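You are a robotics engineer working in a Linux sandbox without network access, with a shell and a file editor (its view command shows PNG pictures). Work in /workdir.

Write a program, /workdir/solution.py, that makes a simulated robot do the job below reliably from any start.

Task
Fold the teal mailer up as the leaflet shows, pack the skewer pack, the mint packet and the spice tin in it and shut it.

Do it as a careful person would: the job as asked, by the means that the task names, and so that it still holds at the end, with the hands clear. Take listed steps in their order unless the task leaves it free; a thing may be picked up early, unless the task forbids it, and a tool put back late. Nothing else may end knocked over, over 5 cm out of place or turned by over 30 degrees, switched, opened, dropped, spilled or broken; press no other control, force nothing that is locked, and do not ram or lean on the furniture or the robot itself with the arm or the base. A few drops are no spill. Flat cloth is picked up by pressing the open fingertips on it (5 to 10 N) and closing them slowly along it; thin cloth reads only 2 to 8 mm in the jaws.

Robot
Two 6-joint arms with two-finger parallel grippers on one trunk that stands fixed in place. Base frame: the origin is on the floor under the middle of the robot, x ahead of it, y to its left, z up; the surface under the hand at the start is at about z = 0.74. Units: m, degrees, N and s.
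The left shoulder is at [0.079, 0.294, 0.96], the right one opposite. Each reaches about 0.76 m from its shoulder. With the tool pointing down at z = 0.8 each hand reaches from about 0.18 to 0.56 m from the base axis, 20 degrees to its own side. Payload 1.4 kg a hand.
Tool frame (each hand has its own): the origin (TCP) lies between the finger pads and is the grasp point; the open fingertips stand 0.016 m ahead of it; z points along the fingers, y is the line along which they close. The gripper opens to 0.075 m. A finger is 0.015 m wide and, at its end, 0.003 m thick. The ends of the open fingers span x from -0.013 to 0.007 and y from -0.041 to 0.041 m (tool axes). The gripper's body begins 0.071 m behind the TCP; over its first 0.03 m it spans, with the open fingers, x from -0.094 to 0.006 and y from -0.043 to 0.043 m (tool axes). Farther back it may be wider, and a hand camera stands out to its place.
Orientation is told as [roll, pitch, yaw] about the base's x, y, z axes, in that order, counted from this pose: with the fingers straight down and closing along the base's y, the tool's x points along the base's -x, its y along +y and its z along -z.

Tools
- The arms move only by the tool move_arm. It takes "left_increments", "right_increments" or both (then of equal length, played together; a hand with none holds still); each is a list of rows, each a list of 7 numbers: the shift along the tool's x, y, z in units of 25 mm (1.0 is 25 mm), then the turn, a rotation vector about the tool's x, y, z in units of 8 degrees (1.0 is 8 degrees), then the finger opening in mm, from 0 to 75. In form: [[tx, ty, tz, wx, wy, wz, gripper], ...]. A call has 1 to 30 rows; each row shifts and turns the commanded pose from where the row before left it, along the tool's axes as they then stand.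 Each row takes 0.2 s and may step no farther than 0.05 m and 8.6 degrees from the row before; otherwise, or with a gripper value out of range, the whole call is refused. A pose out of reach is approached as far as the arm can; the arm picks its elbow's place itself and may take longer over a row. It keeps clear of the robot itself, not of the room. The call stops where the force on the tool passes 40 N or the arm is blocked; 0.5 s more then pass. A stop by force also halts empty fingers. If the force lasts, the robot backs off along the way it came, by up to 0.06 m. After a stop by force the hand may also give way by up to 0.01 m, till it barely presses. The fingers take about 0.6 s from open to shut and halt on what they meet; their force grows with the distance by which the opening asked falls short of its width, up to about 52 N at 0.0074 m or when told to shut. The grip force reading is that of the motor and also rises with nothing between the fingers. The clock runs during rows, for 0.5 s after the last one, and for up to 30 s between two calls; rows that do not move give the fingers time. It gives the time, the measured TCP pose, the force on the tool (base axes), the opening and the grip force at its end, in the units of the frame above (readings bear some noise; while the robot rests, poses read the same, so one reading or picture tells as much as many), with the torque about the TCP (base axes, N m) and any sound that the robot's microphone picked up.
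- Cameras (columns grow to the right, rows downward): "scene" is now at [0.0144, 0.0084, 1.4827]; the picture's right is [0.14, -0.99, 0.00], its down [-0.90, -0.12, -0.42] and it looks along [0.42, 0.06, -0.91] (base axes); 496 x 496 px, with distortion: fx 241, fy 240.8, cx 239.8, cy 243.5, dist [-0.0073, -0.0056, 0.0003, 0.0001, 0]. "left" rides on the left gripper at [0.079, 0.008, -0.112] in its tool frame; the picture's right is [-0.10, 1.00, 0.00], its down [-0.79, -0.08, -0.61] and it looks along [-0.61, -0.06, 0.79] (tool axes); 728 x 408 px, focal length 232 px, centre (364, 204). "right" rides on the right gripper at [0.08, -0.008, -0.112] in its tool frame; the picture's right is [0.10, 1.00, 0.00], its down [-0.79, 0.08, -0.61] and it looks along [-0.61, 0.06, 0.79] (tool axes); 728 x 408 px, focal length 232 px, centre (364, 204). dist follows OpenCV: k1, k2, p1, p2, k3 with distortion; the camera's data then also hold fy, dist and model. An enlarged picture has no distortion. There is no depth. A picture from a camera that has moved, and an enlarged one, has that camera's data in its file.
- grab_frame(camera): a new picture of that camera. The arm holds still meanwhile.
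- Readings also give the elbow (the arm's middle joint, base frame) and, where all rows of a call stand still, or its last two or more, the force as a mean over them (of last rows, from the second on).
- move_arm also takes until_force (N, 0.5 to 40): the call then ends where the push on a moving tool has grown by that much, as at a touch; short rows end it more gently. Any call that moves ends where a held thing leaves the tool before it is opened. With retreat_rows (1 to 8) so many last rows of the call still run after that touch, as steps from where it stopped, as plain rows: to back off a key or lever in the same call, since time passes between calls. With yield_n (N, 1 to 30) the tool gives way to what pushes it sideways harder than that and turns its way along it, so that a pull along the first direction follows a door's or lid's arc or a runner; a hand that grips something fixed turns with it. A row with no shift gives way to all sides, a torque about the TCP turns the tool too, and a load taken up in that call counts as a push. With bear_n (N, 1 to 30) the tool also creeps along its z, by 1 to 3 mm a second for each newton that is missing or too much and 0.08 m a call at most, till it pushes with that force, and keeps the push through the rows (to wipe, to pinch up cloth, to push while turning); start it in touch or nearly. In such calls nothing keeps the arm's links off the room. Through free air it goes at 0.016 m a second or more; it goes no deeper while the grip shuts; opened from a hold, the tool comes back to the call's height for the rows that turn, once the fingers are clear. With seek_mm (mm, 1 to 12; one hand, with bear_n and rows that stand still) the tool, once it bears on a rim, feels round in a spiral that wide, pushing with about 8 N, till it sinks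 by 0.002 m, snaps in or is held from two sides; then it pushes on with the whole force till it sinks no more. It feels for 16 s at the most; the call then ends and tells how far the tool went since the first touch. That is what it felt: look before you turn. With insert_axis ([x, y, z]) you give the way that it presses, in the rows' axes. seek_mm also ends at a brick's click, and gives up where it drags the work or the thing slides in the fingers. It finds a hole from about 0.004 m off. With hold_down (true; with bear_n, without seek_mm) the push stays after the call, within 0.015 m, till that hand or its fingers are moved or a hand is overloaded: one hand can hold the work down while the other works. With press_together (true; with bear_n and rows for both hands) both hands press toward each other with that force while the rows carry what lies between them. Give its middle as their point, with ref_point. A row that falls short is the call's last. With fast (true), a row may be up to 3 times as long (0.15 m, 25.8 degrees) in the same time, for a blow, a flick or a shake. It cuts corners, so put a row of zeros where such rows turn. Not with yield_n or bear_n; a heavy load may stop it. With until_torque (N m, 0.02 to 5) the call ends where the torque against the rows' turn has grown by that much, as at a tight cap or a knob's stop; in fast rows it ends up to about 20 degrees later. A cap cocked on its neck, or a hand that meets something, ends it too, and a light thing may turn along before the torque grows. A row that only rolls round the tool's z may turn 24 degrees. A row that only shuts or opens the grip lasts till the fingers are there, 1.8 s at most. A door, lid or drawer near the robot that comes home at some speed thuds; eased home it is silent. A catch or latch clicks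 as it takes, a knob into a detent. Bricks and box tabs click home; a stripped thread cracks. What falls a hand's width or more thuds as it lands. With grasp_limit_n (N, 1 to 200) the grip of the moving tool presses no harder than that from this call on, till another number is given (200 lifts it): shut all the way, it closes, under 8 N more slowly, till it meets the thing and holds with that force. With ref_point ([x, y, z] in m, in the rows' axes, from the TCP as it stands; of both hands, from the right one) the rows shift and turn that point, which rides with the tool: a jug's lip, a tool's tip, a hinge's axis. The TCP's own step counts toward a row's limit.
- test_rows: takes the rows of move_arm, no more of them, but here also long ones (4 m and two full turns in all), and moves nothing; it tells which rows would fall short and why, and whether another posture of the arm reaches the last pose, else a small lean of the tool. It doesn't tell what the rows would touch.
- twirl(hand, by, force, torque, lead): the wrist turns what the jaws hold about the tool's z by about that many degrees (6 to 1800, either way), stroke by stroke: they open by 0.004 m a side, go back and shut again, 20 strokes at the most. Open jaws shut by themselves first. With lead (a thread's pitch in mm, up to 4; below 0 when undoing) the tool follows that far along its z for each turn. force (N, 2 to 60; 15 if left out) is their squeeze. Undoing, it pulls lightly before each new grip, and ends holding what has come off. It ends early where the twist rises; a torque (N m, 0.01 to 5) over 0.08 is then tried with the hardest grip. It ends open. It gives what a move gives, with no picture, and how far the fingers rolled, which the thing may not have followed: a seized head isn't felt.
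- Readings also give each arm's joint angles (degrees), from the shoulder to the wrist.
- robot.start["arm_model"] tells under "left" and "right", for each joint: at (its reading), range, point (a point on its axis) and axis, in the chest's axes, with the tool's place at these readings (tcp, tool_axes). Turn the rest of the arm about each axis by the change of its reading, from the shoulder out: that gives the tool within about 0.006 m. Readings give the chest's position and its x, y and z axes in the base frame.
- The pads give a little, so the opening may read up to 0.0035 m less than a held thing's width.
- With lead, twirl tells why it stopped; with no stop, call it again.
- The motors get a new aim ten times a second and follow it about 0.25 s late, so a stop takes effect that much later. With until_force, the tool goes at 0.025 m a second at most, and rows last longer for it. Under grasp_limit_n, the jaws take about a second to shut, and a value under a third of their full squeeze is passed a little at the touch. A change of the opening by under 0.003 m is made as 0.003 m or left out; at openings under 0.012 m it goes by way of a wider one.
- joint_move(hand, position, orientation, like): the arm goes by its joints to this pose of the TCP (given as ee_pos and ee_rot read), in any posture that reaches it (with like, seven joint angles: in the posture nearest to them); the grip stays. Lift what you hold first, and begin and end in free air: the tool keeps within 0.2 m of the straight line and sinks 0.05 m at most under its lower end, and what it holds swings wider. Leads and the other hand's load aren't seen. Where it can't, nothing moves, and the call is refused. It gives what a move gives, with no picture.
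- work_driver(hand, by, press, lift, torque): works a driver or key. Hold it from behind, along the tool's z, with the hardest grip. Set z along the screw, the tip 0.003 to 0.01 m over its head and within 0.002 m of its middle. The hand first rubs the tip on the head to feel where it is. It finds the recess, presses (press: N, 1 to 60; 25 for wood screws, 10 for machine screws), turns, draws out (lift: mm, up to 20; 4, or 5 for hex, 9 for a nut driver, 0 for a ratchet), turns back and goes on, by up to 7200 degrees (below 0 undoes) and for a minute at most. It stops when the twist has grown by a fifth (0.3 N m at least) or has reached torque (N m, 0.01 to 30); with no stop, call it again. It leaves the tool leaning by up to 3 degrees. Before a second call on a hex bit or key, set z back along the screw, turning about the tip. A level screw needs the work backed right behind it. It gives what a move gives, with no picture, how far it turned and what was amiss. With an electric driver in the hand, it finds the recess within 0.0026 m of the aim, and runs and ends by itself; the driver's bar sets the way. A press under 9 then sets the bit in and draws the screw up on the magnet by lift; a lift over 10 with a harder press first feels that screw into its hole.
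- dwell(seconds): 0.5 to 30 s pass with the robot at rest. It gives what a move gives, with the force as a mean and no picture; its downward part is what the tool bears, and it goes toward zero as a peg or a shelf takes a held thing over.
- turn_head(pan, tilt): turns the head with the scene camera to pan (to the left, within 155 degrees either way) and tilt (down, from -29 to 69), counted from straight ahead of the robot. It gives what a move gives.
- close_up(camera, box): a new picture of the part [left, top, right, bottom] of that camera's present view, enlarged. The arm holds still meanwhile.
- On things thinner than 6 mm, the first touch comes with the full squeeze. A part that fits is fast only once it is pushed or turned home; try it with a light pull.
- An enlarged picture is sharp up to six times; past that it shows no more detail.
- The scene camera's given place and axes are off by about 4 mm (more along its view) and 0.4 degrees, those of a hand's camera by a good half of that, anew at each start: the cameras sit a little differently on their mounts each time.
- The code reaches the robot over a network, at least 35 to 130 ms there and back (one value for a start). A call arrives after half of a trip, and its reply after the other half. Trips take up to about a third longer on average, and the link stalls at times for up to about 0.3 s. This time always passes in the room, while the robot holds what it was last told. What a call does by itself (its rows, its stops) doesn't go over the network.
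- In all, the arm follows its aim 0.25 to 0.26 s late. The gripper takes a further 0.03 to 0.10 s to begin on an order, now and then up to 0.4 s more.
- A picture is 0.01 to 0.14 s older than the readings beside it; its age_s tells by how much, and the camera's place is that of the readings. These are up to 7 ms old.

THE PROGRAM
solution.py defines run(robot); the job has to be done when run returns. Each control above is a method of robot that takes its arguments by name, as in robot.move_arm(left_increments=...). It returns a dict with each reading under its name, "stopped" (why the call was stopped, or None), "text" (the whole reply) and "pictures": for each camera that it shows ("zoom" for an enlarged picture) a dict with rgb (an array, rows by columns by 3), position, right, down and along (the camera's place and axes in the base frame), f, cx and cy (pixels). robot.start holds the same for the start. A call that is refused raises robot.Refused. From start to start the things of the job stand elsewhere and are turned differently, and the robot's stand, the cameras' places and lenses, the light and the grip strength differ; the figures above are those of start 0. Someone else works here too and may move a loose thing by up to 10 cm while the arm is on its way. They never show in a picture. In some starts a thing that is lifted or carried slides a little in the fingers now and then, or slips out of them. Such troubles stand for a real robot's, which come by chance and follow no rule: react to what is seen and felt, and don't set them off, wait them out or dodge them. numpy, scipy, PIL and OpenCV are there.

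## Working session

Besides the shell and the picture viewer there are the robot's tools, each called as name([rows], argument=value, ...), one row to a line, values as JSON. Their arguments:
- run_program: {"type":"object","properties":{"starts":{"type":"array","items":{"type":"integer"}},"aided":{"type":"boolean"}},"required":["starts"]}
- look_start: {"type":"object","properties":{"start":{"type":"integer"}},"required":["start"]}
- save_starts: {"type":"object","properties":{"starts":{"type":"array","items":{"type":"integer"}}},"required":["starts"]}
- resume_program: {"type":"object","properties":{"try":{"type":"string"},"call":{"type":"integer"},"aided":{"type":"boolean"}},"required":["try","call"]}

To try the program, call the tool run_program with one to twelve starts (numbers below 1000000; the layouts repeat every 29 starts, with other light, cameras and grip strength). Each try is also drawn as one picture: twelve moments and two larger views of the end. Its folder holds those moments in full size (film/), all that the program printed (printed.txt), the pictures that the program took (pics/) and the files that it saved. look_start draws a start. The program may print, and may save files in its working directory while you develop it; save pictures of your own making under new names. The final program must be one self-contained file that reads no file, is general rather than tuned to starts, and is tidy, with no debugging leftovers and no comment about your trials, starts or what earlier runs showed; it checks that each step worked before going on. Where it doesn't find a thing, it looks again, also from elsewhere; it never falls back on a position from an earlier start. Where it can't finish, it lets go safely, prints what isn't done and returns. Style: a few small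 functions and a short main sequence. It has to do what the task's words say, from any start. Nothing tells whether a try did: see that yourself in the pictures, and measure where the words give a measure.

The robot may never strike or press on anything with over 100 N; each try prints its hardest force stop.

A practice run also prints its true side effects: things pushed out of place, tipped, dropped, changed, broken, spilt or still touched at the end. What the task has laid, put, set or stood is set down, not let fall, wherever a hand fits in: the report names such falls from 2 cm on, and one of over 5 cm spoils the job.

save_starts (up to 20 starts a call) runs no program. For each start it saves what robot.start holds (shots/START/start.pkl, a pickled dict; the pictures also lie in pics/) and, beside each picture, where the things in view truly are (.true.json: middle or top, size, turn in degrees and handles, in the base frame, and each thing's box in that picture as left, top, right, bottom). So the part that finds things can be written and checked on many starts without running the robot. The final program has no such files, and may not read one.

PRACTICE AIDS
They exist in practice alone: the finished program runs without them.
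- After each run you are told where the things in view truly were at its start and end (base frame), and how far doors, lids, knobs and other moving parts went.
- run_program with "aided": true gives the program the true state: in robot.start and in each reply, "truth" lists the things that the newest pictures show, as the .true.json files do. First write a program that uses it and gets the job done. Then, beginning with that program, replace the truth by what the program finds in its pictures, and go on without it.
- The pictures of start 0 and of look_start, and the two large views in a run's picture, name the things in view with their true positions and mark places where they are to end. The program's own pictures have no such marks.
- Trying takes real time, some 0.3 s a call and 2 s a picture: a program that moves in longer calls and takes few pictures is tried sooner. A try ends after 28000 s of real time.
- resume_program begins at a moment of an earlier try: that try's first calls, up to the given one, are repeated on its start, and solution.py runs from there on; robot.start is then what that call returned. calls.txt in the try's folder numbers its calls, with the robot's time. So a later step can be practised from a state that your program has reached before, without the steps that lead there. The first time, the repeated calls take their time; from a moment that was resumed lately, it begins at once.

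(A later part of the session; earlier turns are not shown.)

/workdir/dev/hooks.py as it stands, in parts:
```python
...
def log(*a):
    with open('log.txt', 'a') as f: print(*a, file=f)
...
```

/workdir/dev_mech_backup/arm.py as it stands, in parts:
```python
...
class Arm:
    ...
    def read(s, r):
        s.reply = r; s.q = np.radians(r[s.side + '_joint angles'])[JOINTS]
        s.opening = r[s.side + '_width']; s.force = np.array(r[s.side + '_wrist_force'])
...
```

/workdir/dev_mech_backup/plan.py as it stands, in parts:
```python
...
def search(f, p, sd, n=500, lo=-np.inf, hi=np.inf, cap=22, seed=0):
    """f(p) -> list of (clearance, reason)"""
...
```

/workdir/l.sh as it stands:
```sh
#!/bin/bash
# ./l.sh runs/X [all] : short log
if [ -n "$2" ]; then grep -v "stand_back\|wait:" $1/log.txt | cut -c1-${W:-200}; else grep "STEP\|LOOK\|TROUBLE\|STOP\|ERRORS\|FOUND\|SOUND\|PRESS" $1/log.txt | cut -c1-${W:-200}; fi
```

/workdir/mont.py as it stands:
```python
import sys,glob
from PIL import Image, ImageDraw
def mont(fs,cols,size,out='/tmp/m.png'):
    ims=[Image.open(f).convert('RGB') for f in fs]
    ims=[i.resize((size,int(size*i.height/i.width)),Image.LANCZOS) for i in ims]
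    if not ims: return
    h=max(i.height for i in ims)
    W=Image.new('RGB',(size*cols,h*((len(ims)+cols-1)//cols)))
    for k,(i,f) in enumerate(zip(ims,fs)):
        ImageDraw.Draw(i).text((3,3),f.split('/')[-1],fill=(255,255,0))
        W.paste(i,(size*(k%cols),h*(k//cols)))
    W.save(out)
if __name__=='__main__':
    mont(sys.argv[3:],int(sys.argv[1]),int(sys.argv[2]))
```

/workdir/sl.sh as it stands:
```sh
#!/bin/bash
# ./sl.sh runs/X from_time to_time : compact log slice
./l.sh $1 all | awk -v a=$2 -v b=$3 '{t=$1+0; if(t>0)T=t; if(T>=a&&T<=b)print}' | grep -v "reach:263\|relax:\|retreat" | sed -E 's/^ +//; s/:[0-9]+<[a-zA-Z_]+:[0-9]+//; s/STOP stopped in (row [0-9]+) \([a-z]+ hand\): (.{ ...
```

```bash
cd /workdir; W=170 ./sl.sh runs/090_start5 1202 1260; echo; W=170 ./sl.sh runs/090_start19 1067 1125; echo;  W=170 ./sl.sh runs/090_start9 996 1050
```

```text
1202 let_go L p5,137,232 e1,-1,2 w36 F-1,-3,-6 |
1202 LOOK check_wing:1580 [424.2  -0.2  -4.5] d-6,2,-1 front=91 back=88(91) lid=7(2) tuck=52 lFE=90 lBE=90 lW=87 lO=90 lT=90(80) lI=90(100) rFE=90 rBE=90 rW=98 rO=88 rT=8
1202 STEP 17 shut the lid
1208 stand_by L p-44,211,137 e-4,-4,-3 w0 F-9,-3,-1 R p-38,-216,143 e2,-1,3 w0 F6,-3,-1 |
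1208 LOOK shut_lid:1604 [424.7   0.3  -4.5] d-5,2,-1 front=91 back=87(91) lid=8(2) tuck=51 lFE=90 lBE=90 lW=87 lO=90 lT=89(80) lI=90(100) rFE=90 rBE=90 rW=98 rO=88 rT=88(
1214 lead_tuck_in R p40,8,270 e5,8,0 w52 F-5,-8,-3 |
1215 reach R p56,-1,246 e0,-1,-1 w52 F-1,1,3 |
1216 reach R p56,2,245 e1,2,-3 w52 F7,9,3 |
1216 reach R p55,-3,243 e-1,-3,-4 w52 F8,8,1 |
1217 reach R p56,1,250 e1,1,3 w52 F1,0,-4 |
1218 reach R p54,1,249 e-1,1,1 w52 F-1,-2,2 |
1220 follow R p40,-3,224 e-4,-3,-7 w52 F6,8,3 | lid=4 tuck=70
1222 follow R p28,-4,190 e-3,-4,2 w52 F-8,-10,1 | lid=13 tuck=104
1224 follow R p6,-5,159 e-5,-5,1 w46 F-11,-10,2 | lid=24 tuck=108
1226 follow R p-6,0,146 e-9,0,-3 w36 F3,3,2 | lid=38 x=438 skx=433 mix=436 spx=438  STOP the held thing left th
1229 follow R p-4,0,146 e-8,0,-3 w36 F-8,-6,3 |
1231 follow R p-22,0,123 e-9,0,-6 w36 F6,8,2 | lid=54 tuck=105
1233 follow R p-28,0,116 e-3,0,6 w36 F5,7,4 | lid=58 tuck=103 lW=89 x=440
1234 follow R p-33,0,104 e-2,0,8 w40 F0,-1,5 | lid=65 tuck=95 x=443 y=-4 skx=437 mix=440 spx=442
1236 shut_lid:1614 R p-39,0,96 e5,0,4 w48 F-5,-8,3 | lid=69 tuck=77
1237 shut_lid:1614 R p-48,1,78 e4,2,-1 w60 F2,0,5 | lid=78 tuck=63 x=445
1238 shut_lid:1614 R p-50,1,69 e7,1,4 w66 F2,0,6 | lid=82 spx=444
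1239 shut_lid:1614 R p-51,1,67 e7,1,5 w67 F1,0,12 |
1240 shut_lid:1614 R p-51,1,65 e6,1,3 w67 F-1,-1,16 |
1252 ease R p-48,1,66 e9,1,4 w66 F-2,-6,4 |
1253 lift R p-49,4,162 e8,4,10 w66 F1,-1,-3 | lid=52 rW=99
1258 stand_by L p-38,214,142 e2,-1,2 w0 F2,-1,-4 R p-42,-215,136 e-2,0,-4 w0 F2,1,3 |

1067 let_go L p-4,137,230 e3,-1,1 w36 F1,-3,-4 |
1067 LOOK check_wing:1580 [422.3  -9.5  -1.4] d-7,-10,1 front=91 back=91 lid=7 tuck=45 lFE=90 lBE=90 lW=86 lO=90 lT=89(86) lI=88(94) rFE=90 rBE=90 rW=98 rO=88 rT=83(93) r
1067 STEP 17 shut the lid
1073 stand_by L p-45,211,139 e-5,-4,-1 w0 F-8,-4,-1 R p-44,-216,143 e-4,-1,3 w0 F6,-4,-2 |
1073 LOOK shut_lid:1604 [422.1  -9.5  -1.4] d-7,-11,1 front=91 back=91 lid=7 tuck=46 lFE=90 lBE=90 lW=86 lO=90 lT=89(86) lI=88(94) rFE=90 rBE=90 rW=98 rO=88 rT=83(93) rI=
1078 lead_tuck_in R p28,3,272 e1,3,0 w52 F-4,-8,-4 |
1080 reach R p46,-1,249 e-1,-1,-1 w52 F0,1,4 |
1080 reach R p47,3,249 e1,3,-1 w52 F1,2,3 |
1081 reach R p46,-1,248 e-1,-1,-2 w52 F-6,-8,-4 |
1082 reach R p47,0,251 e0,0,1 w52 F-6,-9,-2 |
1084 follow R p32,-1,227 e-4,-1,-6 w52 F6,8,2 | lid=10 tuck=58
1086 follow R p11,-2,182 e-10,-2,-2 w52 F-8,-8,2 | lid=25 tuck=94
1088 follow R p-13,0,146 e-15,0,-8 w46 F-10,-8,0 | lid=45 tuck=79 lW=88 x=438 skx=444 mix=444 miw=-83 spx=443 spw=-83
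1090 follow R p-16,1,140 e-11,1,-3 w37 F8,9,5 | lid=49 x=442 skx=447 mix=447 spx=447
1092 follow R p-31,1,119 e-10,1,-5 w36 F5,8,2 | lid=63 tuck=71
1094 follow R p-36,-1,101 e-6,-1,-2 w36 F4,7,0 | lid=72 tuck=67 x=447 skx=451 mix=451 spx=451 spy=-2
1095 follow R p-40,-2,84 e-4,-2,-5 w39 F0,0,4 | lid=79 sky=-2
1097 shut_lid:1614 R p-47,1,90 e3,1,3 w48 F-4,-8,2 | lid=76 tuck=52 x=449 skx=453 mix=453
1098 shut_lid:1614 R p-54,1,74 e4,1,-1 w60 F2,1,6 | lid=82 spx=453
1100 shut_lid:1614 R p-56,0,64 e5,0,4 w66 F1,-1,8 | lid=86 tuck=47
1100 shut_lid:1614 R p-56,1,61 e5,1,5 w66 F1,1,11 | front=91 tuck=43
1101 shut_lid:1614 R p-57,0,58 e5,0,2 w66 F-2,-2,16 | tuck=41
1113 ease R p-55,-1,62 e7,-1,6 w66 F-1,-2,6 |
1114 lift R p-55,2,156 e7,2,10 w66 F0,-1,-4 | lid=56 tuck=49
1118 stand_by L p-42,214,141 e-2,-1,1 w0 F2,1,1 R p-40,-218,136 e0,-3,-4 w0 F0,0,4 |
1122 reach R p-21,-192,78 e-1,-2,-2 w75 F-7,2,2 |
1123 reach R p-20,-190,80 e0,0,0 w75 F-6,2,1 |

996 let_go L p9,138,237 e4,0,7 w36 F6,-2,-2 |
996 LOOK check_wing:1580 [436.7   5.6   3.7] d-5,3,1 front=90 back=89 lid=4(1) tuck=53 lFE=90 lBE=90 lW=94 lO=89 lT=94(81) lI=92(99) rFE=90 rBE=90 rW=84 rO=89 rT=90(84) r
996 STEP 17 shut the lid
1002 stand_by L p-41,214,138 e-1,-1,-2 w0 F-6,-3,0 R p-42,-217,143 e-2,-2,3 w0 F8,-3,0 |
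1002 LOOK shut_lid:1604 [436.2   5.8   3.7] d-6,3,1 front=90 back=89 lid=4(1) tuck=53 lFE=90 lBE=90 lW=94 lO=89 lT=94(81) lI=92(99) rFE=90 rBE=90 rW=84 rO=89 rT=90(84) rI
1007 lead_tuck_in R p40,3,270 e4,3,1 w52 F-6,-8,-3 |
1008 reach R p56,0,252 e1,0,5 w52 F0,2,4 |
1009 reach R p56,1,247 e1,1,0 w52 F0,0,5 |
1010 reach R p53,-4,245 e-3,-4,-2 w52 F1,1,4 |
1011 reach R p55,-1,246 e0,-1,-1 w52 F1,3,4 |
1012 follow R p40,0,222 e-5,0,-9 w52 F4,5,4 | lid=5 tuck=72
1014 follow R p26,-1,188 e-3,-1,0 w52 F-8,-8,1 | lid=14 tuck=101
1016 follow R p-2,-1,154 e-11,-1,-3 w46 F-11,-10,0 | lid=30 tuck=104 rW=86
1018 follow R p-5,0,145 e-7,0,-3 w36 F8,9,8 | lid=36 tuck=113 rW=88 x=444 y=4 skx=445 mix=449 miy=6 spx=441
1020 follow R p-20,-1,125 e-5,-1,-3 w36 F4,8,5 | lid=50 tuck=111
1022 follow R p-29,0,105 e-4,0,-3 w36 F4,8,2 | lid=63
1024 follow R p-35,1,89 e-3,1,-5 w37 F2,6,1 | lid=72 tuck=106 x=446
1025 shut_lid:1614 R p-44,7,92 e1,7,0 w48 F-5,-7,2 | tuck=103
1026 shut_lid:1614 R p-52,4,76 e1,4,-3 w60 F2,1,6 | lid=78 tuck=99
1028 shut_lid:1614 R p-57,1,59 e1,1,-5 w67 F2,1,5 | lid=88 tuck=92
1028 shut_lid:1614 R p-60,-2,52 e-1,-2,-9 w67 F2,1,8 | lid=91 tuck=88 y=1 miy=4
1029 shut_lid:1614 R p-60,-2,51 e-2,-2,-10 w67 F0,0,13 |
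1041 ease R p-57,-3,53 e1,-3,-7 w66 F-2,-4,3 |
1042 lift R p-49,6,158 e9,6,8 w66 F0,-1,-3 |
1046 stand_by L p-43,215,141 e-3,0,1 w0 F6,0,-2 R p-41,-216,135 e-1,-1,-5 w0 F1,0,3 |
1050 reach R p-17,-194,81 e3,-4,1 w75 F-7,2,1 |
```

```bash
cd /workdir; f=""; for s in 5 18 19 9 10 12; do f="$f $(ls runs/090_start$s/pics/*_right.png | tail -1)"; done; python3 mont.py 2 728 $f; cat dev/hooks.py
```

```text
# ---------------------------------------------------------------- DEV HOOKS
import pickle, sys, zlib, base64, time
CK = ''
np.set_printoptions(precision=1, suppress=True, linewidth=200)
NAMES = {'front wall': 'front', 'back wall': 'back', 'lid': 'lid', 'tuck flap': 'tuck'}
for _w, _s in (('left', 1), ('right', -1)):
    for _a, _b in (('front ear',) * 2, ('back ear',) * 2, ('outer wall', 'outer'), ('wall top', 'top'), ('inner wall', 'inner'), ('lid wing', 'wing')): NAMES[f'{_w} {_a}'] = (_b, _s)
def _short(n): return n if isinstance(n, str) else 'rl'[n[1] > 0] + ''.join(w[0] for w in n[0].split()).upper()
def log(*a):
    with open('log.txt', 'a') as f: print(*a, file=f)
SEEN = {}; TR = {}; JLOG = False
def _ints(v): return ','.join(str(round(a)) for a in v)
def _truth(r):
    T = {t['name'].replace('teal mailer ', ''): t for t in r.get('truth', [])}; now = {_short(n): T[k]['now'] for k, n in NAMES.items() if k in T}
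    if 'teal mailer' in T: m = T['teal mailer']; now.update(x=m['centre'][0] * 1000, y=m['centre'][1] * 1000, yaw=wrapped(m['yaw'] + 90), base=m['tilt'])
    for k in GOODS:
        if k in T: now.update({k[:2] + c: 1000 * v for c, v in zip('xyz', T[k]['centre'])}); now[k[:2] + 'w'] = T[k]['yaw']; now[k[:2] + 't'] = T[k]['tilt']
    TR.update(now); new = {k: round(v) for k, v in now.items() if abs(SEEN.get(k, 0) - round(v)) > 1}; SEEN.update(new)
    return ' '.join(f'{k}={v}' for k, v in new.items())
def _where():
    f = sys._getframe(2); out = []
    while f and f.f_code.co_name != 'carry_out':
        if f.f_code.co_name not in ('play', '_logplay', 'go', 'move', '<lambda>', '_carry', 'attempt', 'guess'): out.append(f'{f.f_code.co_name}:{f.f_lineno}')
        f = f.f_back
    return '<'.join(out[:2])
_move = Rig.move
def _logmove(g, control, **kw):
    r = _move(g, control, **kw); s = ''
    for a in g.arms:
        if a.name + '_increments' in kw and getattr(g, 'box', None):
            at = lambda P: g.box.local(carry(P, TIP))
            s += f" {a.name[0].upper()} p{_ints(at(a.pose))} e{_ints(at(a.pose) - at(a.goal))} w{a.opening:.0f} F{_ints(r[a.name + '_wrist_force'])}"
            if a.off(a.aim) > (12 if _where().startswith('reach') else 24) or JLOG: s += f" q{_ints(np.degrees(a.joints))} sent{_ints(np.degrees(a.sent))}"
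    snd = f"SOUND {r['heard']}" if r.get('heard') else ''
    log(f"  {r['time_s']:.0f} {_where()}{s} | {_truth(r)} {snd} {'STOP ' + r['stopped'][:150] if r.get('stopped') else ''}".rstrip()); return r
Rig.move = _logmove
_call = Rig.call
def _logcall(g, control, **kw):
    r = _call(g, control, **kw); g.last = r; return r
Rig.call = _logcall
_jlook = Job.look
def _loglook(job, *a, **k):
    prior = (job.box.place, job.box.angles)
    try: return _jlook(job, *a, **k)
    finally:
        t = _truth(job.last); b = job.box
        if 'truth' in job.last and any(prior[1].values()):
            p = job.last['pictures']['zoom']; pickle.dump(dict(pic={**p, 'rgb': cv2.imencode('.png', p['rgb'])[1]}, eye=job.eye, prior=prior, args=(a, k), true=dict(TR), got=(b.place, b.angles), where=_where()), open(f"look_{job.reply['time_s']:04.0f}.pkl", 'wb'))
        log(f"{job.reply['time_s']:.0f} LOOK {_where()} {b.place}" + (f" d{_ints(b.place - [TR['x'], TR['y'], TR['yaw']])} " if 'x' in TR else ' ') + ' '.join(f'{_short(n)}={v:.0f}' + (f'({TR[_short(n)]:.0f})' if abs(TR.get(_short(n), v) - v) > 2.5 else '') for n, v in b.angles.items() if abs(v) > 2.5 or abs(TR.get(_short(n), 0)) > 2.5), '|', t)
Job.look = _loglook
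_jfind = Job.find
def _logfind(job, name):
    old = job.goods.get(name, np.zeros(3)); p = _jfind(job, name)
    if np.abs(old - p)[:2].max() > 3: log(f"{job.reply['time_s']:.0f} FOUND {name} {p}")
    return p
Job.find = _logfind
_expect = expect
def expect(c, what):
    if not c: log('TROUBLE', what, _where())
    _expect(c, what)
def save(job, name):
    sc = {k: getattr(job.scene, k) for k in ('camera', 'focal', 'centre', 'size')}
    pickle.dump(dict(i=job.index, t=job.reply['time_s'], start={k: v for k, v in job.first.items() if k not in ('pictures', 'truth')}, arms=[{k: v for k, v in a.__dict__.items() if k != 'rig'} for a in job.arms], scene=sc,
        box=(job.box.place, job.box.angles), job={k: v for k, v in job.__dict__.items() if k not in ('robot', 'reply', 'left', 'right', 'arms', 'scene', 'box', 'first', 'last')}), open(f'ck_{name}.pkl', 'wb'))
_carry = carry_out; STOP = 99
def carry_out(job, step, check):
    i = [s[1] for s in STEPS].index(step)
    if i < FIRST: return True
    if i >= STOP: return False
    job.index = i
    if job.scene is not None: save(job, i)
    log(f"{job.reply['time_s']:.0f} STEP {i} {STEPS[i][0]}")
    ok = _carry(job, step, check)
    if i == 1: log('ERRORS', *[f'{np.degrees(a.errors[:6])} {a.errors[6:]}' for a in job.arms], 'edge', job.edge)
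    return ok
_init = Job.__init__; FIRST = 0
def _resume(job, robot):
    global FIRST
    ck = pickle.loads(zlib.decompress(base64.b64decode(CK))) if CK else None
    if not ck: _init(job, robot); job.first = robot.start; return
    class Old: start = ck['start']
    _init(job, Old); job.robot, job.reply, job.first, FIRST = robot, robot.start, ck['start'], ck['i']; job.__dict__.update(ck['job']); job.box = Mailer(*ck['box'])
    job.scene = View.__new__(View); job.scene.__dict__.update(ck['scene'])
    for a, d in zip(job.arms, ck['arms']): a.__dict__.update(d)
Job.__init__ = _resume
```

View /tmp/m.png

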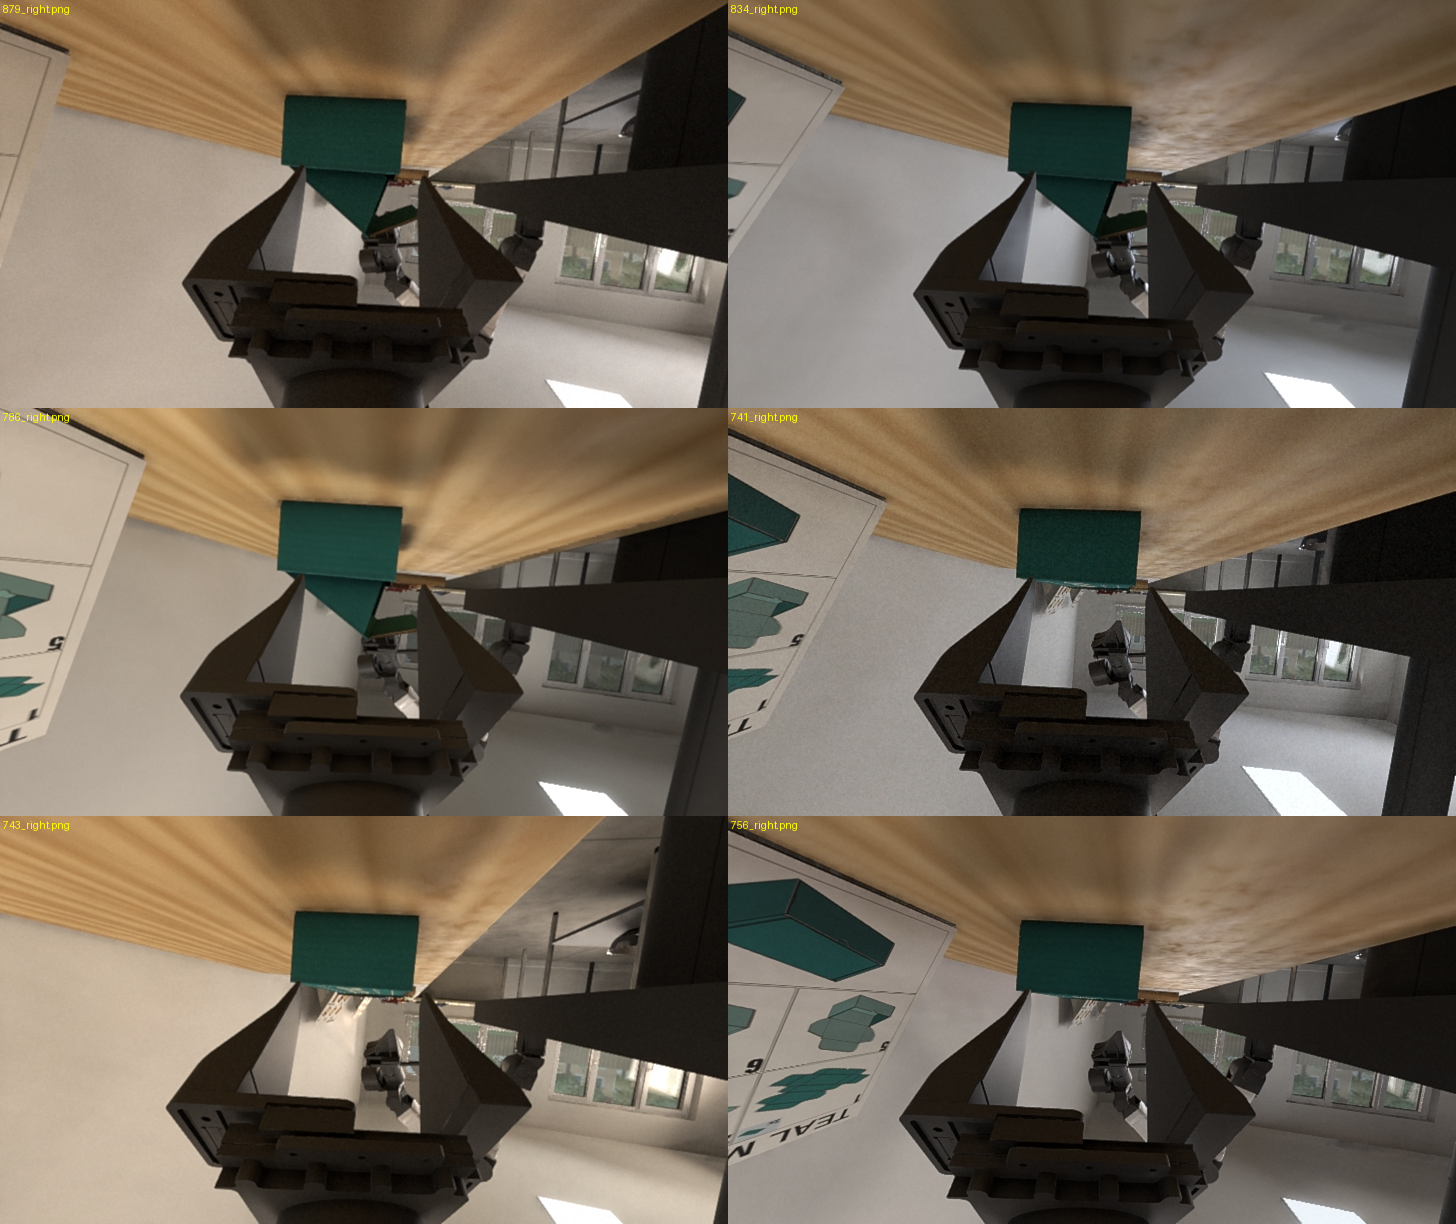

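```bash
cd /workdir; cat > dev/lid.py <<'E'
import sys, glob, re
for d in sorted(sum((glob.glob(p) for p in sys.argv[1:]), []), key=lambda s:(s[:8], int(re.search(r'start(\d+)', s)[1]))):
    try: L = open(d + '/log.txt', errors='ignore').read().split('\n')
    except Exception: continue
    st = {}; out = []; on = False; x0 = None
    for l in L:
        if '|' in l:
            for k, v in re.findall(r'(\w+)=(-?\d+)', l.split('|')[-1]): st[k] = int(v)
        if 'STEP 17' in l: on = True
        if not on: continue
        if 'lead_tuck_in' in l.split(' R ')[0][:30] and 'reach' not in l and 'follow' not in l:
            x0 = st['x']; out.append(f"\n   [l{st['lid']} t{st['tuck']} W{st['lW']}/{st['rW']} x{x0}]")
        if ' follow' in l[:16]:
            e = re.search(r' e(-?\d+),(-?\d+),(-?\d+)', l)
            out.append(f"{st['lid']}/{st['tuck']}({st['x'] - x0:+d};{e[1]},{e[3]})")
        if ' lift' in l[:14]: out.append(f"=> {st['lid']}/{st['tuck']}")
    if out: print(d[5:], ' '.join(out).replace('\n   ', '', 1))
E
python3 dev/lid.py 'runs/084*' 'runs/086*' 'runs/090*'; grep -n "def sample" -A12 src/4_vision.py; grep -n "class View" -A32 src/4_vision.py
```

```text
084_start0 [l1 t56 W87/88 x426] 5/77(+0;-3,-4) 17/107(+0;-4,-4) 26/110(+0;-1,2) 31/118(+0;3,9) 34/118(+0;0,4) 54/114(+0;-4,1) 66/114(+0;-3,2) 75/109(+4;-1,0) => 90/89 => 90/89 => 90/89 => 90/89 => 90/89 => 90/89 => 90/89 => 90/89 => 90/89 => 90/89 => 90/89 => 90/89 => 90/89 => 90/89 => 90/89 => 90/89 => 90/89 => 90/89 => 90/89
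084_start3 [l1 t53 W87/91 x434] 5/71(+0;-4,-4) 16/104(+0;-6,-2) 30/104(+0;-10,-3) 32/115(+0;-4,6) 34/117(+0;-4,1) 49/119(+0;-4,2) 61/119(+0;-2,4) 70/114(+5;1,2) => 91/88
084_start6 [l1 t57 W85/85 x431] 5/76(+0;-3,-5) 15/103(+0;-4,0) 26/106(+0;-6,1) 29/118(+0;2,8) 29/118(+0;1,7) 45/118(+0;1,7) 60/115(+2;-1,5) 70/105(+6;0,2) => 91/88
084_start8 [l1 t57 W85/84 x433] 4/77(+0;-5,-8) 13/104(+0;-2,-2) 25/108(+0;-2,0) 27/117(+0;2,6) 29/117(+0;0,3) 48/117(+0;-3,1) 59/117(+0;-1,3) 70/109(+4;-2,0) => 91/88 => 91/88 => 91/88 => 91/88 => 91/88 => 91/88 => 91/88 => 91/88 => 91/88
084_start13 [l1 t52 W86/94 x411] 4/71(+0;-2,-6) 17/106(+0;-3,-2) 33/106(+0;-11,-6) 36/116(+0;-5,2) 50/116(+0;-3,4) 63/113(+3;-2,4) 73/102(+8;-1,0) => 91/88 => 91/88 => 91/88 => 91/88 => 91/88
084_start14 [l1 t56 W87/87 x437] 4/77(+0;-1,-6) 15/110(+0;-2,-1) 17/120(+0;6,1) 23/131(+0;10,5) 29/131(+0;2,-3) 44/131(+0;5,0) 56/131(+0;6,5) 64/129(-2;4,4) => 91/88
084_start16 [l1 t53 W88/87 x417] 4/69(+0;-4,-4) 15/109(+0;-1,-5) 24/113(+0;-1,-1) 28/123(+0;5,7) 34/121(+0;-3,0) 48/121(+0;0,3) 59/121(+0;-1,5) 70/112(+2;-1,0) => 91/88
084_start22 [l2 t57 W87/84 x428] 4/77(+0;-3,-5) 17/110(+0;-7,-10) 23/113(+0;2,0) 28/119(+0;3,6) 51/110(+0;-5,1) 63/110(+0;-4,3) 73/104(+2;-3,-1) => 91/88 => 91/88 => 91/88 => 91/88 => 91/88
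084_start24 [l1 t52 W90/92 x432] 4/67(+0;-4,-7) 16/102(+0;-5,-4) 33/104(+0;-11,-6) 38/108(+0;-11,-3) 51/108(+0;-7,-1) 63/108(+2;-7,-1) 70/104(+4;-3,-1) => 91/88
084_start25 [l0 t57 W87/86 x440] 5/77(+0;-8,-9) 16/105(+0;-7,-6) 26/108(+0;-7,-3) 32/118(+0;-3,1) 32/118(+0;-2,0) 49/118(+0;-3,0) 60/118(+0;-2,2) 70/109(+4;-2,-1) => 91/88
086_start1 [l2 t52 W86/100 x417] 4/66(+0;-3,-5) 14/104(+0;-2,-1) 28/108(+0;-9,-3) 32/114(+0;-5,2) 44/114(+0;-3,5) 56/114(+2;-2,8) 71/106(+7;-3,-2) => 82/97
086_start2 [l2 t54 W88/97 x425] 5/71(+0;-4,-6) 16/109(+0;-3,-2) 29/112(+0;-9,-8) 34/115(+2;-6,0) 47/115(+2;-4,4) 59/115(+2;-3,6) 74/107(+5;-4,-4) => 91/88
086_start4 [l0 t57 W85/96 x436] 4/76(+0;-3,-6) 16/108(+0;-4,-1) 20/115(+0;-2,0) 33/115(+2;-7,4) 33/115(+2;-6,2) 49/113(+2;-7,3) 61/113(+6;-4,4) 71/103(+11;-1,0) => 91/88
086_start5 [l-2 t56 W86/91 x442] -2/48(+0;-4,-8) -2/78(+0;1,-1) 2/120(+0;15,22) 4/138(+3;-1,-2) -1/73(+5;-4,-10) -1/73(+5;-3,-5) -1/73(+5;-1,-5) => -1/73 => -1/73 => -1/73 
   [l-1 t73 W86/91 x440] 5/105(+0;-5,-17) 9/120(+0;-4,-14) 12/123(+0;11,2) 20/135(+0;13,2) 23/135(+0;7,1) 39/133(+0;7,4) 53/133(+0;5,7) 63/127(+0;4,6) => 91/89
086_start7 [l1 t53 W88/93 x421] 5/70(+0;-4,-6) 18/105(+0;-5,-5) 35/105(+0;-11,-8) 39/110(+2;-8,-1) 52/110(+2;-6,1) 63/110(+2;-5,2) 72/103(+5;-3,-1) => 91/88
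086_start9 [l1 t52 W88/89 x439] 3/64(+0;0,0) 15/105(+0;-7,-5) 27/108(+0;-8,-3) 27/118(+0;-1,6) 31/120(+0;-2,1) 26/120(-4;16,28) 41/117(-4;-2,11) 55/117(+2;1,11) 64/112(+9;4,9) => 91/88
086_start11 [l1 t54 W90/96 x428] 4/70(+0;-1,-2) 16/106(+0;-4,-3) 32/106(+0;-10,-6) 34/115(+0;-4,3) 47/115(+0;-2,6) 59/115(+0;-1,8) 70/110(+6;0,5) => 91/88
086_start15 [l0 t55 W86/95 x423] 3/72(+0;-2,-5) 13/106(+0;-2,-1) 25/112(+0;-6,-4) 27/121(+0;0,5) 41/121(+0;0,9) 54/121(+0;0,11) 66/115(+6;0,5) => 91/88
086_start17 [l2 t56 W87/93 x425] 6/82(+0;-2,-7) 19/111(+0;-4,-7) 24/117(+0;5,3) 24/117(+0;3,2) 31/124(+0;4,4) 33/126(+0;18,23) 49/124(+0;1,5) 64/122(+0;0,5) 76/116(+0;-1,-2) => 91/88
090_start5 [l2 t53 W87/99 x429] 4/70(+0;-4,-7) 13/104(+0;-3,2) 24/108(+0;-5,1) 38/108(+9;-9,-3) 38/108(+9;-8,-3) 54/105(+9;-9,-6) 58/103(+11;-3,6) 65/95(+14;-2,8) => 52/63
090_start9 [l2 t54 W94/84 x442] 5/72(+0;-5,-9) 14/101(+0;-3,0) 30/104(+0;-11,-3) 36/113(+2;-7,-3) 50/111(+2;-5,-3) 63/111(+2;-4,-3) 72/106(+4;-3,-5) => 91/88
090_start10 [l1 t54 W89/98 x422] 4/67(+0;-3,-4) 15/109(+0;-3,-2) 15/115(+0;3,4) 28/115(+0;-2,9) 28/115(+0;-1,7) 51/115(+3;-6,-1) 62/113(+3;-4,1) 71/105(+10;-1,1) => 91/88
090_start12 [l1 t54 W89/99 x431] 4/71(+0;-4,-8) 13/108(+0;-4,-2) 30/110(+0;-11,-7) 37/110(+9;-8,-4) 37/110(+9;-7,-4) 50/110(+9;-5,-3) 61/110(+9;-3,-1) 69/104(+9;-2,-2) => 91/88
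090_start18 [l6 t49 W88/93 x433] 9/59(+0;-2,-4) 22/104(+0;-7,-4) 40/102(+0;-14,-9) 42/102(+5;-10,-1) 42/102(+5;-10,-2) 55/100(+5;-7,0) 68/88(+13;-4,1) 79/73(+19;-3,-7) => 55/53
090_start19 [l7 t46 W85/99 x429] 10/58(+0;-4,-6) 25/94(+0;-10,-2) 45/79(+9;-15,-8) 49/79(+13;-11,-3) 63/71(+13;-10,-5) 72/67(+18;-6,-2) 79/67(+18;-4,-5) => 56/49
090_start21 [l1 t54 W87/93 x423] 7/80(+0;-6,-9) 20/109(+0;-9,-11) 24/114(+0;3,3) 32/120(+0;2,6) 53/113(+0;-5,2) 66/113(+0;-5,1) 78/104(+2;-4,-4) => 91/88
090_start23 [l1 t54 W88/90 x429] 3/70(+0;0,-2) 15/108(+0;-4,-5) 30/108(+0;-10,-7) 30/120(+0;-1,3) 30/120(+0;-1,3) 44/120(+0;0,7) 57/120(+0;-1,9) 72/103(+7;-2,-1) => 91/88
090_start26 [l0 t55 W94/87 x438] 4/75(+0;-3,-5) 14/107(+0;-4,-3) 28/107(+0;-8,-5) 31/118(+0;-2,2) 45/118(+0;-1,5) 59/115(+0;-2,5) 69/112(+3;-1,1) => 91/88
090_start27 [l1 t51 W91/96 x426] 4/72(+0;-2,-8) 18/110(+0;-4,-6) 22/115(+0;0,-1) 35/115(+0;-5,2) 35/115(+0;-5,1) 52/113(+0;-6,1) 64/113(+3;-4,2) 76/101(+9;-2,-5) => 91/88
090_start28 [l1 t54 W88/94 x424] 5/73(+0;-3,-5) 16/108(+0;-3,-3) 19/118(+0;5,2) 25/126(+0;8,8) 43/122(+0;3,9) 59/120(+0;-1,9) 73/111(+6;-1,0) => 91/88
20:def sample(image, pixels):
21-    pixels = np.float32(pixels).reshape(-1, np.shape(pixels)[-2], 2)
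22-    return cv2.remap(np.float32(image), pixels[..., 0], pixels[..., 1], cv2.INTER_LINEAR).squeeze()
23-
24-
25-class View:
26-    """A picture, its camera, and the edges in it where teal meets wood or the brown cut edge of the card."""
27-
28-    def __init__(self, picture):
29-        axes = np.array([picture['right'], picture['down'], picture['along']]).T
30-        self.camera = frame(1000 * np.array(picture['position']), turning(turn_of(axes)))
31-        self.focal, self.centre = picture['f'], np.array([picture['cx'], picture['cy']]) - 0.5
32-        self.size = picture['rgb'].shape[1::-1]
25:class View:
26-    """A picture, its camera, and the edges in it where teal meets wood or the brown cut edge of the card."""
27-
28-    def __init__(self, picture):
29-        axes = np.array([picture['right'], picture['down'], picture['along']]).T
30-        self.camera = frame(1000 * np.array(picture['position']), turning(turn_of(axes)))
31-        self.focal, self.centre = picture['f'], np.array([picture['cx'], picture['cy']]) - 0.5
32-        self.size = picture['rgb'].shape[1::-1]
33-        red, green, blue = np.moveaxis(np.log(cv2.GaussianBlur(np.float32(picture['rgb']), (0, 0), 0.7) + 8), -1, 0)
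34-        self.redness, self.yellowness, self.tealness = red - green, green - blue, blue - red
35-        self.teal = (self.tealness > 0.22) & (self.redness < -0.15)
36-        self.wood = (self.yellowness > 0.22) & (self.redness > 0.08)
37-        self.edges, self.normals = np.hsplit(np.vstack([self.find_edges(np.float32(picture['rgb']) @ [1, 0, -1]), self.find_cuts()]), 2)
38-
39-    def find_edges(self, warmth):
40-        """Points where teal meets something warm, with their outward normals."""
41-        face = np.uint8(self.teal)
42-        rows, columns = np.nonzero(face > cv2.erode(face, cv2.getStructuringElement(cv2.MORPH_CROSS, (3, 3))))
43-        rows, columns = np.r_[0, 0, rows], np.r_[0, 0, columns]
44-        slope = np.stack(np.gradient(cv2.GaussianBlur(self.tealness, (0, 0), 1.2))[::-1], -1)[rows, columns]
45-        edges, normals = np.c_[columns, rows], -slope / (np.linalg.norm(slope, axis=1, keepdims=True) + 1e-6)
46-        warm = np.min([sample(self.tealness, edges + out * normals) for out in (1.8, 3.3)], 0) < -0.3
47-        warm &= sample(self.tealness, edges + 5 * normals) < 0.1
48-        outs = np.arange(-1.25, 4, 0.5)
49-        rise = np.diff([sample(warmth, edges + out * normals) for out in outs], axis=0).clip(0.01) ** 2
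50-        edges = edges + normals * ((outs[1:] - 0.25) @ rise / rise.sum(0))[:, None]
51-        return np.c_[edges, normals][warm]
52-
53-    def find_cuts(self):
54-        """Both flanks of the thin brown lines that the card's cut edges draw on teal."""
55-        dy, dx = np.gradient(cv2.GaussianBlur(self.tealness, (0, 0), 1.5))
56-        (dyy, dxy), dxx = np.gradient(dy), np.gradient(dx, axis=1)
57-        across = np.arctan2(*(cv2.GaussianBlur(part, (0, 0), 2) for part in (2 * dxy, dxx - dyy))) / 2
```

```bash
cd /workdir; grep -a "STEP 1[4-7]" runs/090_start19/log.txt; W=150 ./sl.sh runs/090_start19 925 1067 | grep -v "stand_by\|stand_back\|ease" | cut -c1-150; cat c.sh
```

```text
936 STEP 14 fold the tuck flap
969 STEP 15 fold the left wing
1020 STEP 16 fold the right wing
1067 STEP 17 shut the lid
925 set_down L p0,-5,42 e0,-1,3 w54 F0,2,6 | mix=428 miy=2 mit=5 spz=786
928 in_place L p1,-4,44 e1,-1,5 w64 F1,0,0 | mit=0 spx=428 spy=-2 spz=783 spt=0
931 set_down L p-13,232,121 e2,2,0 w64 F8,-2,-1 |
936 LOOK lies_in_box [420.8 -11.9  -0.6] d-3,-11,0 front=91 back=90 lid=-3 lFE=90 lBE=90 lW=11 lO=89 lT=91(86) lI=90(94) rFE=90
936 STEP 14 fold the tuck flap
940 LOOK fold_tuck:1548 [420.9 -11.8  -0.7] d-3,-11,0 front=91 back=90 lid=-4(-1) lFE=90 lBE=90 lW=12 lO=89 lT=91(86) lI=90(94) rFE=90 rBE=90 rO=88 rT
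943 take_tuck R p70,-135,255 e6,-1,-2 w36 F-9,4,-2 |
945 reach R p61,-62,235 e-3,0,1 w36 F11,-3,1 |
946 reach R p70,-61,234 e5,1,0 w36 F-12,1,-1 |
947 reach R p64,-62,230 e0,0,-4 w36 F8,-1,0 |
948 reach R p62,-62,233 e-2,0,0 w36 F9,-2,-1 |
949 pinch R p63,-62,234 e-2,0,0 w2 F11,-2,-1 |
951 follow R p15,-64,224 e-11,-2,-3 w2 F5,-3,8 | lid=11 tuck=15 x=422 y=-2 sky=-3
953 follow R p9,-63,208 e-3,-1,-4 w2 F-2,-4,10 | lid=8 tuck=50 x=425 skx=430 miw=-80 spw=-80
955 follow R p6,-62,191 e-1,0,-1 w2 F-4,-2,9 | tuck=79 sky=-1 skw=83 mix=430
956 follow R p6,-57,183 e-4,5,5 w3 F-4,1,9 | lid=16 tuck=87 x=436 yaw=6 base=3 skx=441 skz=757 skw=88 skt=3 mix=441 miz=772 miw=-
965 follow R p10,-60,209 e-8,2,-4 w2 F-2,2,0 | lid=10 tuck=49 x=429 y=5 yaw=1 base=0 skx=434 sky=4 skz=751 skw=83 skt=0 mix=434 m
967 let_go R p11,-60,212 e-6,2,-1 w36 F-1,2,-4 | lid=7
969 let_go R p2,-137,238 e6,1,14 w36 F4,2,-3 |
969 LOOK check_tuck:1562 [422.5  -6.5   1.3] d-7,-12,0 front=92 back=90 lid=7 tuck=49 lFE=90 lBE=90 lW=11 lO=89 lT=90(86) lI=89(94) rFE=90 rBE=90 rO=8
969 STEP 15 fold the left wing
980 take_tuck R p-7,-134,225 e2,0,-3 w36 F-7,1,0 |
982 reach R p7,-62,208 e-4,0,-7 w36 F-6,-3,1 |
983 reach R p14,-63,221 e3,-1,7 w36 F1,-2,-5 |
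984 reach R p11,-62,217 e1,0,3 w36 F-5,-1,1 |
984 reach R p9,-62,211 e-2,0,-3 w36 F-5,-2,2 |
985 reach R p10,-62,215 e-1,0,0 w36 F1,0,-5 |
987 pinch R p11,-62,216 e0,0,2 w2 F1,-2,0 |
988 fold_wing:1573 R p11,-62,214 e0,0,-1 w2 F0,-1,2 |
988 LOOK fold_wing:1574 [422.1  -6.6   1.2] d-7,-12,0 front=91 back=90 lid=8 tuck=48 lFE=90 lBE=90 lW=11 lO=89 lT=90(86) lI=89(94) rFE=90 rBE=90 rO=89
990 push_flap L p110,176,153 e9,4,-6 w0 F-7,-2,0 |
991 reach L p88,126,128 e-5,-2,-4 w0 F11,4,-3 |
992 reach L p96,128,133 e3,0,1 w0 F10,3,-2 |
992 reach L p94,129,130 e1,1,-2 w0 F-10,-3,0 |
993 reach L p94,129,135 e1,1,2 w0 F-2,-1,-5 |
994 reach L p93,129,130 e0,1,-2 w0 F3,2,2 |
996 follow L p55,131,128 e-6,-3,0 w0 F9,2,-2 |
998 follow L p22,127,125 e-8,0,1 w0 F9,5,-3 | lW=47
1000 follow L p6,92,126 e-6,-4,4 w0 F7,4,-3 | lW=90
1001 follow L p20,65,128 e1,-3,5 w0 F7,3,-4 | lW=129
1003 follow L p37,55,127 e4,0,2 w0 F0,3,4 | lW=151 x=431 skx=436 spx=436
1004 insist L p36,55,126 e3,0,2 w0 F2,2,4 | mix=436
1004 insist L p36,55,126 e3,0,1 w0 F3,1,2 | lW=148
1005 insist L p34,55,125 e1,0,0 w0 F1,2,0 | lW=146
1014 follow L p25,127,122 e4,-1,-1 w0 F-8,-3,2 | lW=85
1016 push_flap L p25,189,140 e4,1,-3 w0 F-6,-4,-1 |
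1018 let_go R p14,-62,217 e3,0,3 w36 F1,-1,-5 |
1020 let_go R p-7,-138,230 e2,0,2 w36 F0,4,-5 |
1020 LOOK check_wing:1580 [424.4  -7.    0.5] d-7,-11,1 front=91 back=90 lid=7 tuck=49 lFE=90 lBE=90 lW=86 lO=90 lT=89(86) lI=88(94) rFE=90 rBE=90 rO=
1020 STEP 16 fold the right wing
1030 take_tuck L p-3,138,225 e4,4,-3 w36 F-6,-2,0 |
1032 reach L p11,63,210 e-2,1,-5 w36 F-6,3,1 |
1033 reach L p16,63,222 e3,1,7 w36 F0,1,-5 |
1034 reach L p16,63,218 e3,1,3 w36 F1,2,3 |
1035 reach L p12,61,214 e-1,-1,-1 w36 F0,0,3 |
1036 pinch L p12,61,213 e-1,-1,-2 w2 F-1,1,3 |
1037 fold_wing:1573 L p11,62,211 e-2,0,-4 w2 F0,0,8 |
1037 LOOK fold_wing:1574 [424.2  -6.9   0.6] d-7,-11,1 front=91 back=90 lid=7 tuck=48 lFE=90 lBE=90 lW=86 lO=90 lT=89(86) lI=88(94) rFE=90 rBE=90 rO=8
1039 push_flap R p108,-175,155 e7,-3,-3 w0 F-8,3,1 |
1040 reach R p92,-126,126 e-2,2,-6 w0 F12,-3,-2 |
1041 reach R p96,-128,133 e2,0,1 w0 F12,-2,-2 |
1042 reach R p94,-128,132 e1,0,0 w0 F-6,2,1 |
1044 follow R p59,-131,128 e-3,3,0 w0 F10,-2,-3 | rW=7 y=3 sky=2 miw=-81 spy=2 spw=-81
1045 follow R p26,-127,126 e-4,0,1 w0 F10,-5,-3 | lid=9 tuck=46 rW=39 x=429 y=1 yaw=-2 skx=434 sky=0 skw=80 mix=434 miy=3 spx=434
1047 follow R p3,-93,125 e-10,4,2 w0 F7,-4,-3 | rW=95
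1049 follow R p17,-65,126 e-3,2,3 w0 F7,-1,-5 | rW=135
1050 follow R p33,-55,127 e-1,0,1 w0 F0,-2,4 | rW=163
1051 insist R p36,-55,127 e2,0,2 w0 F0,-3,5 | rW=167
1052 insist R p36,-54,128 e2,1,3 w0 F1,-2,4 |
1053 insist R p36,-55,127 e2,0,2 w0 F0,-2,3 |
1062 follow R p23,-129,124 e2,-1,0 w0 F-8,3,2 | rW=99
1063 push_flap R p25,-189,144 e4,-1,0 w0 F-6,3,1 |
1065 let_go L p6,59,212 e-7,-3,-3 w36 F1,0,2 | lid=7
1067 let_go L p-4,137,230 e3,-1,1 w36 F1,-3,-4 |
1067 LOOK check_wing:1580 [422.3  -9.5  -1.4] d-7,-10,1 front=91 back=91 lid=7 tuck=45 lFE=90 lBE=90 lW=86 lO=90 lT=89(86) lI=88(94) rFE=90 rBE=90 rW=
1067 STEP 17 shut the lid
#!/bin/bash
# [CK=runs/X/ck_N.pkl] [STOP=n] ./c.sh [extra.py] : build solution.py with the dev hooks
cd /workdir; cat src/*.py dev/hooks.py "$@" > solution.py
[ -n "$STOP" ] && echo "STOP = $STOP" >> solution.py
if [ -n "$CK" ]; then python3 - <<P
import pickle,os,zlib,base64
raw=open('$CK','rb').read(); open('solution.py','a').write(f"CK = '{base64.b64encode(zlib.compress(raw)).decode()}'\n")
t=pickle.loads(raw)['t']; d=os.path.dirname('$CK')
L=[l.split() for l in open(d+'/calls.txt')]; print('RESUME',os.path.basename(d),[(l[0],l[3][:9]) for l in L if l[0].isdigit() and abs(float(l[1])-t)<0.06])
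P
fi
python3 -m py_compile solution.py
```

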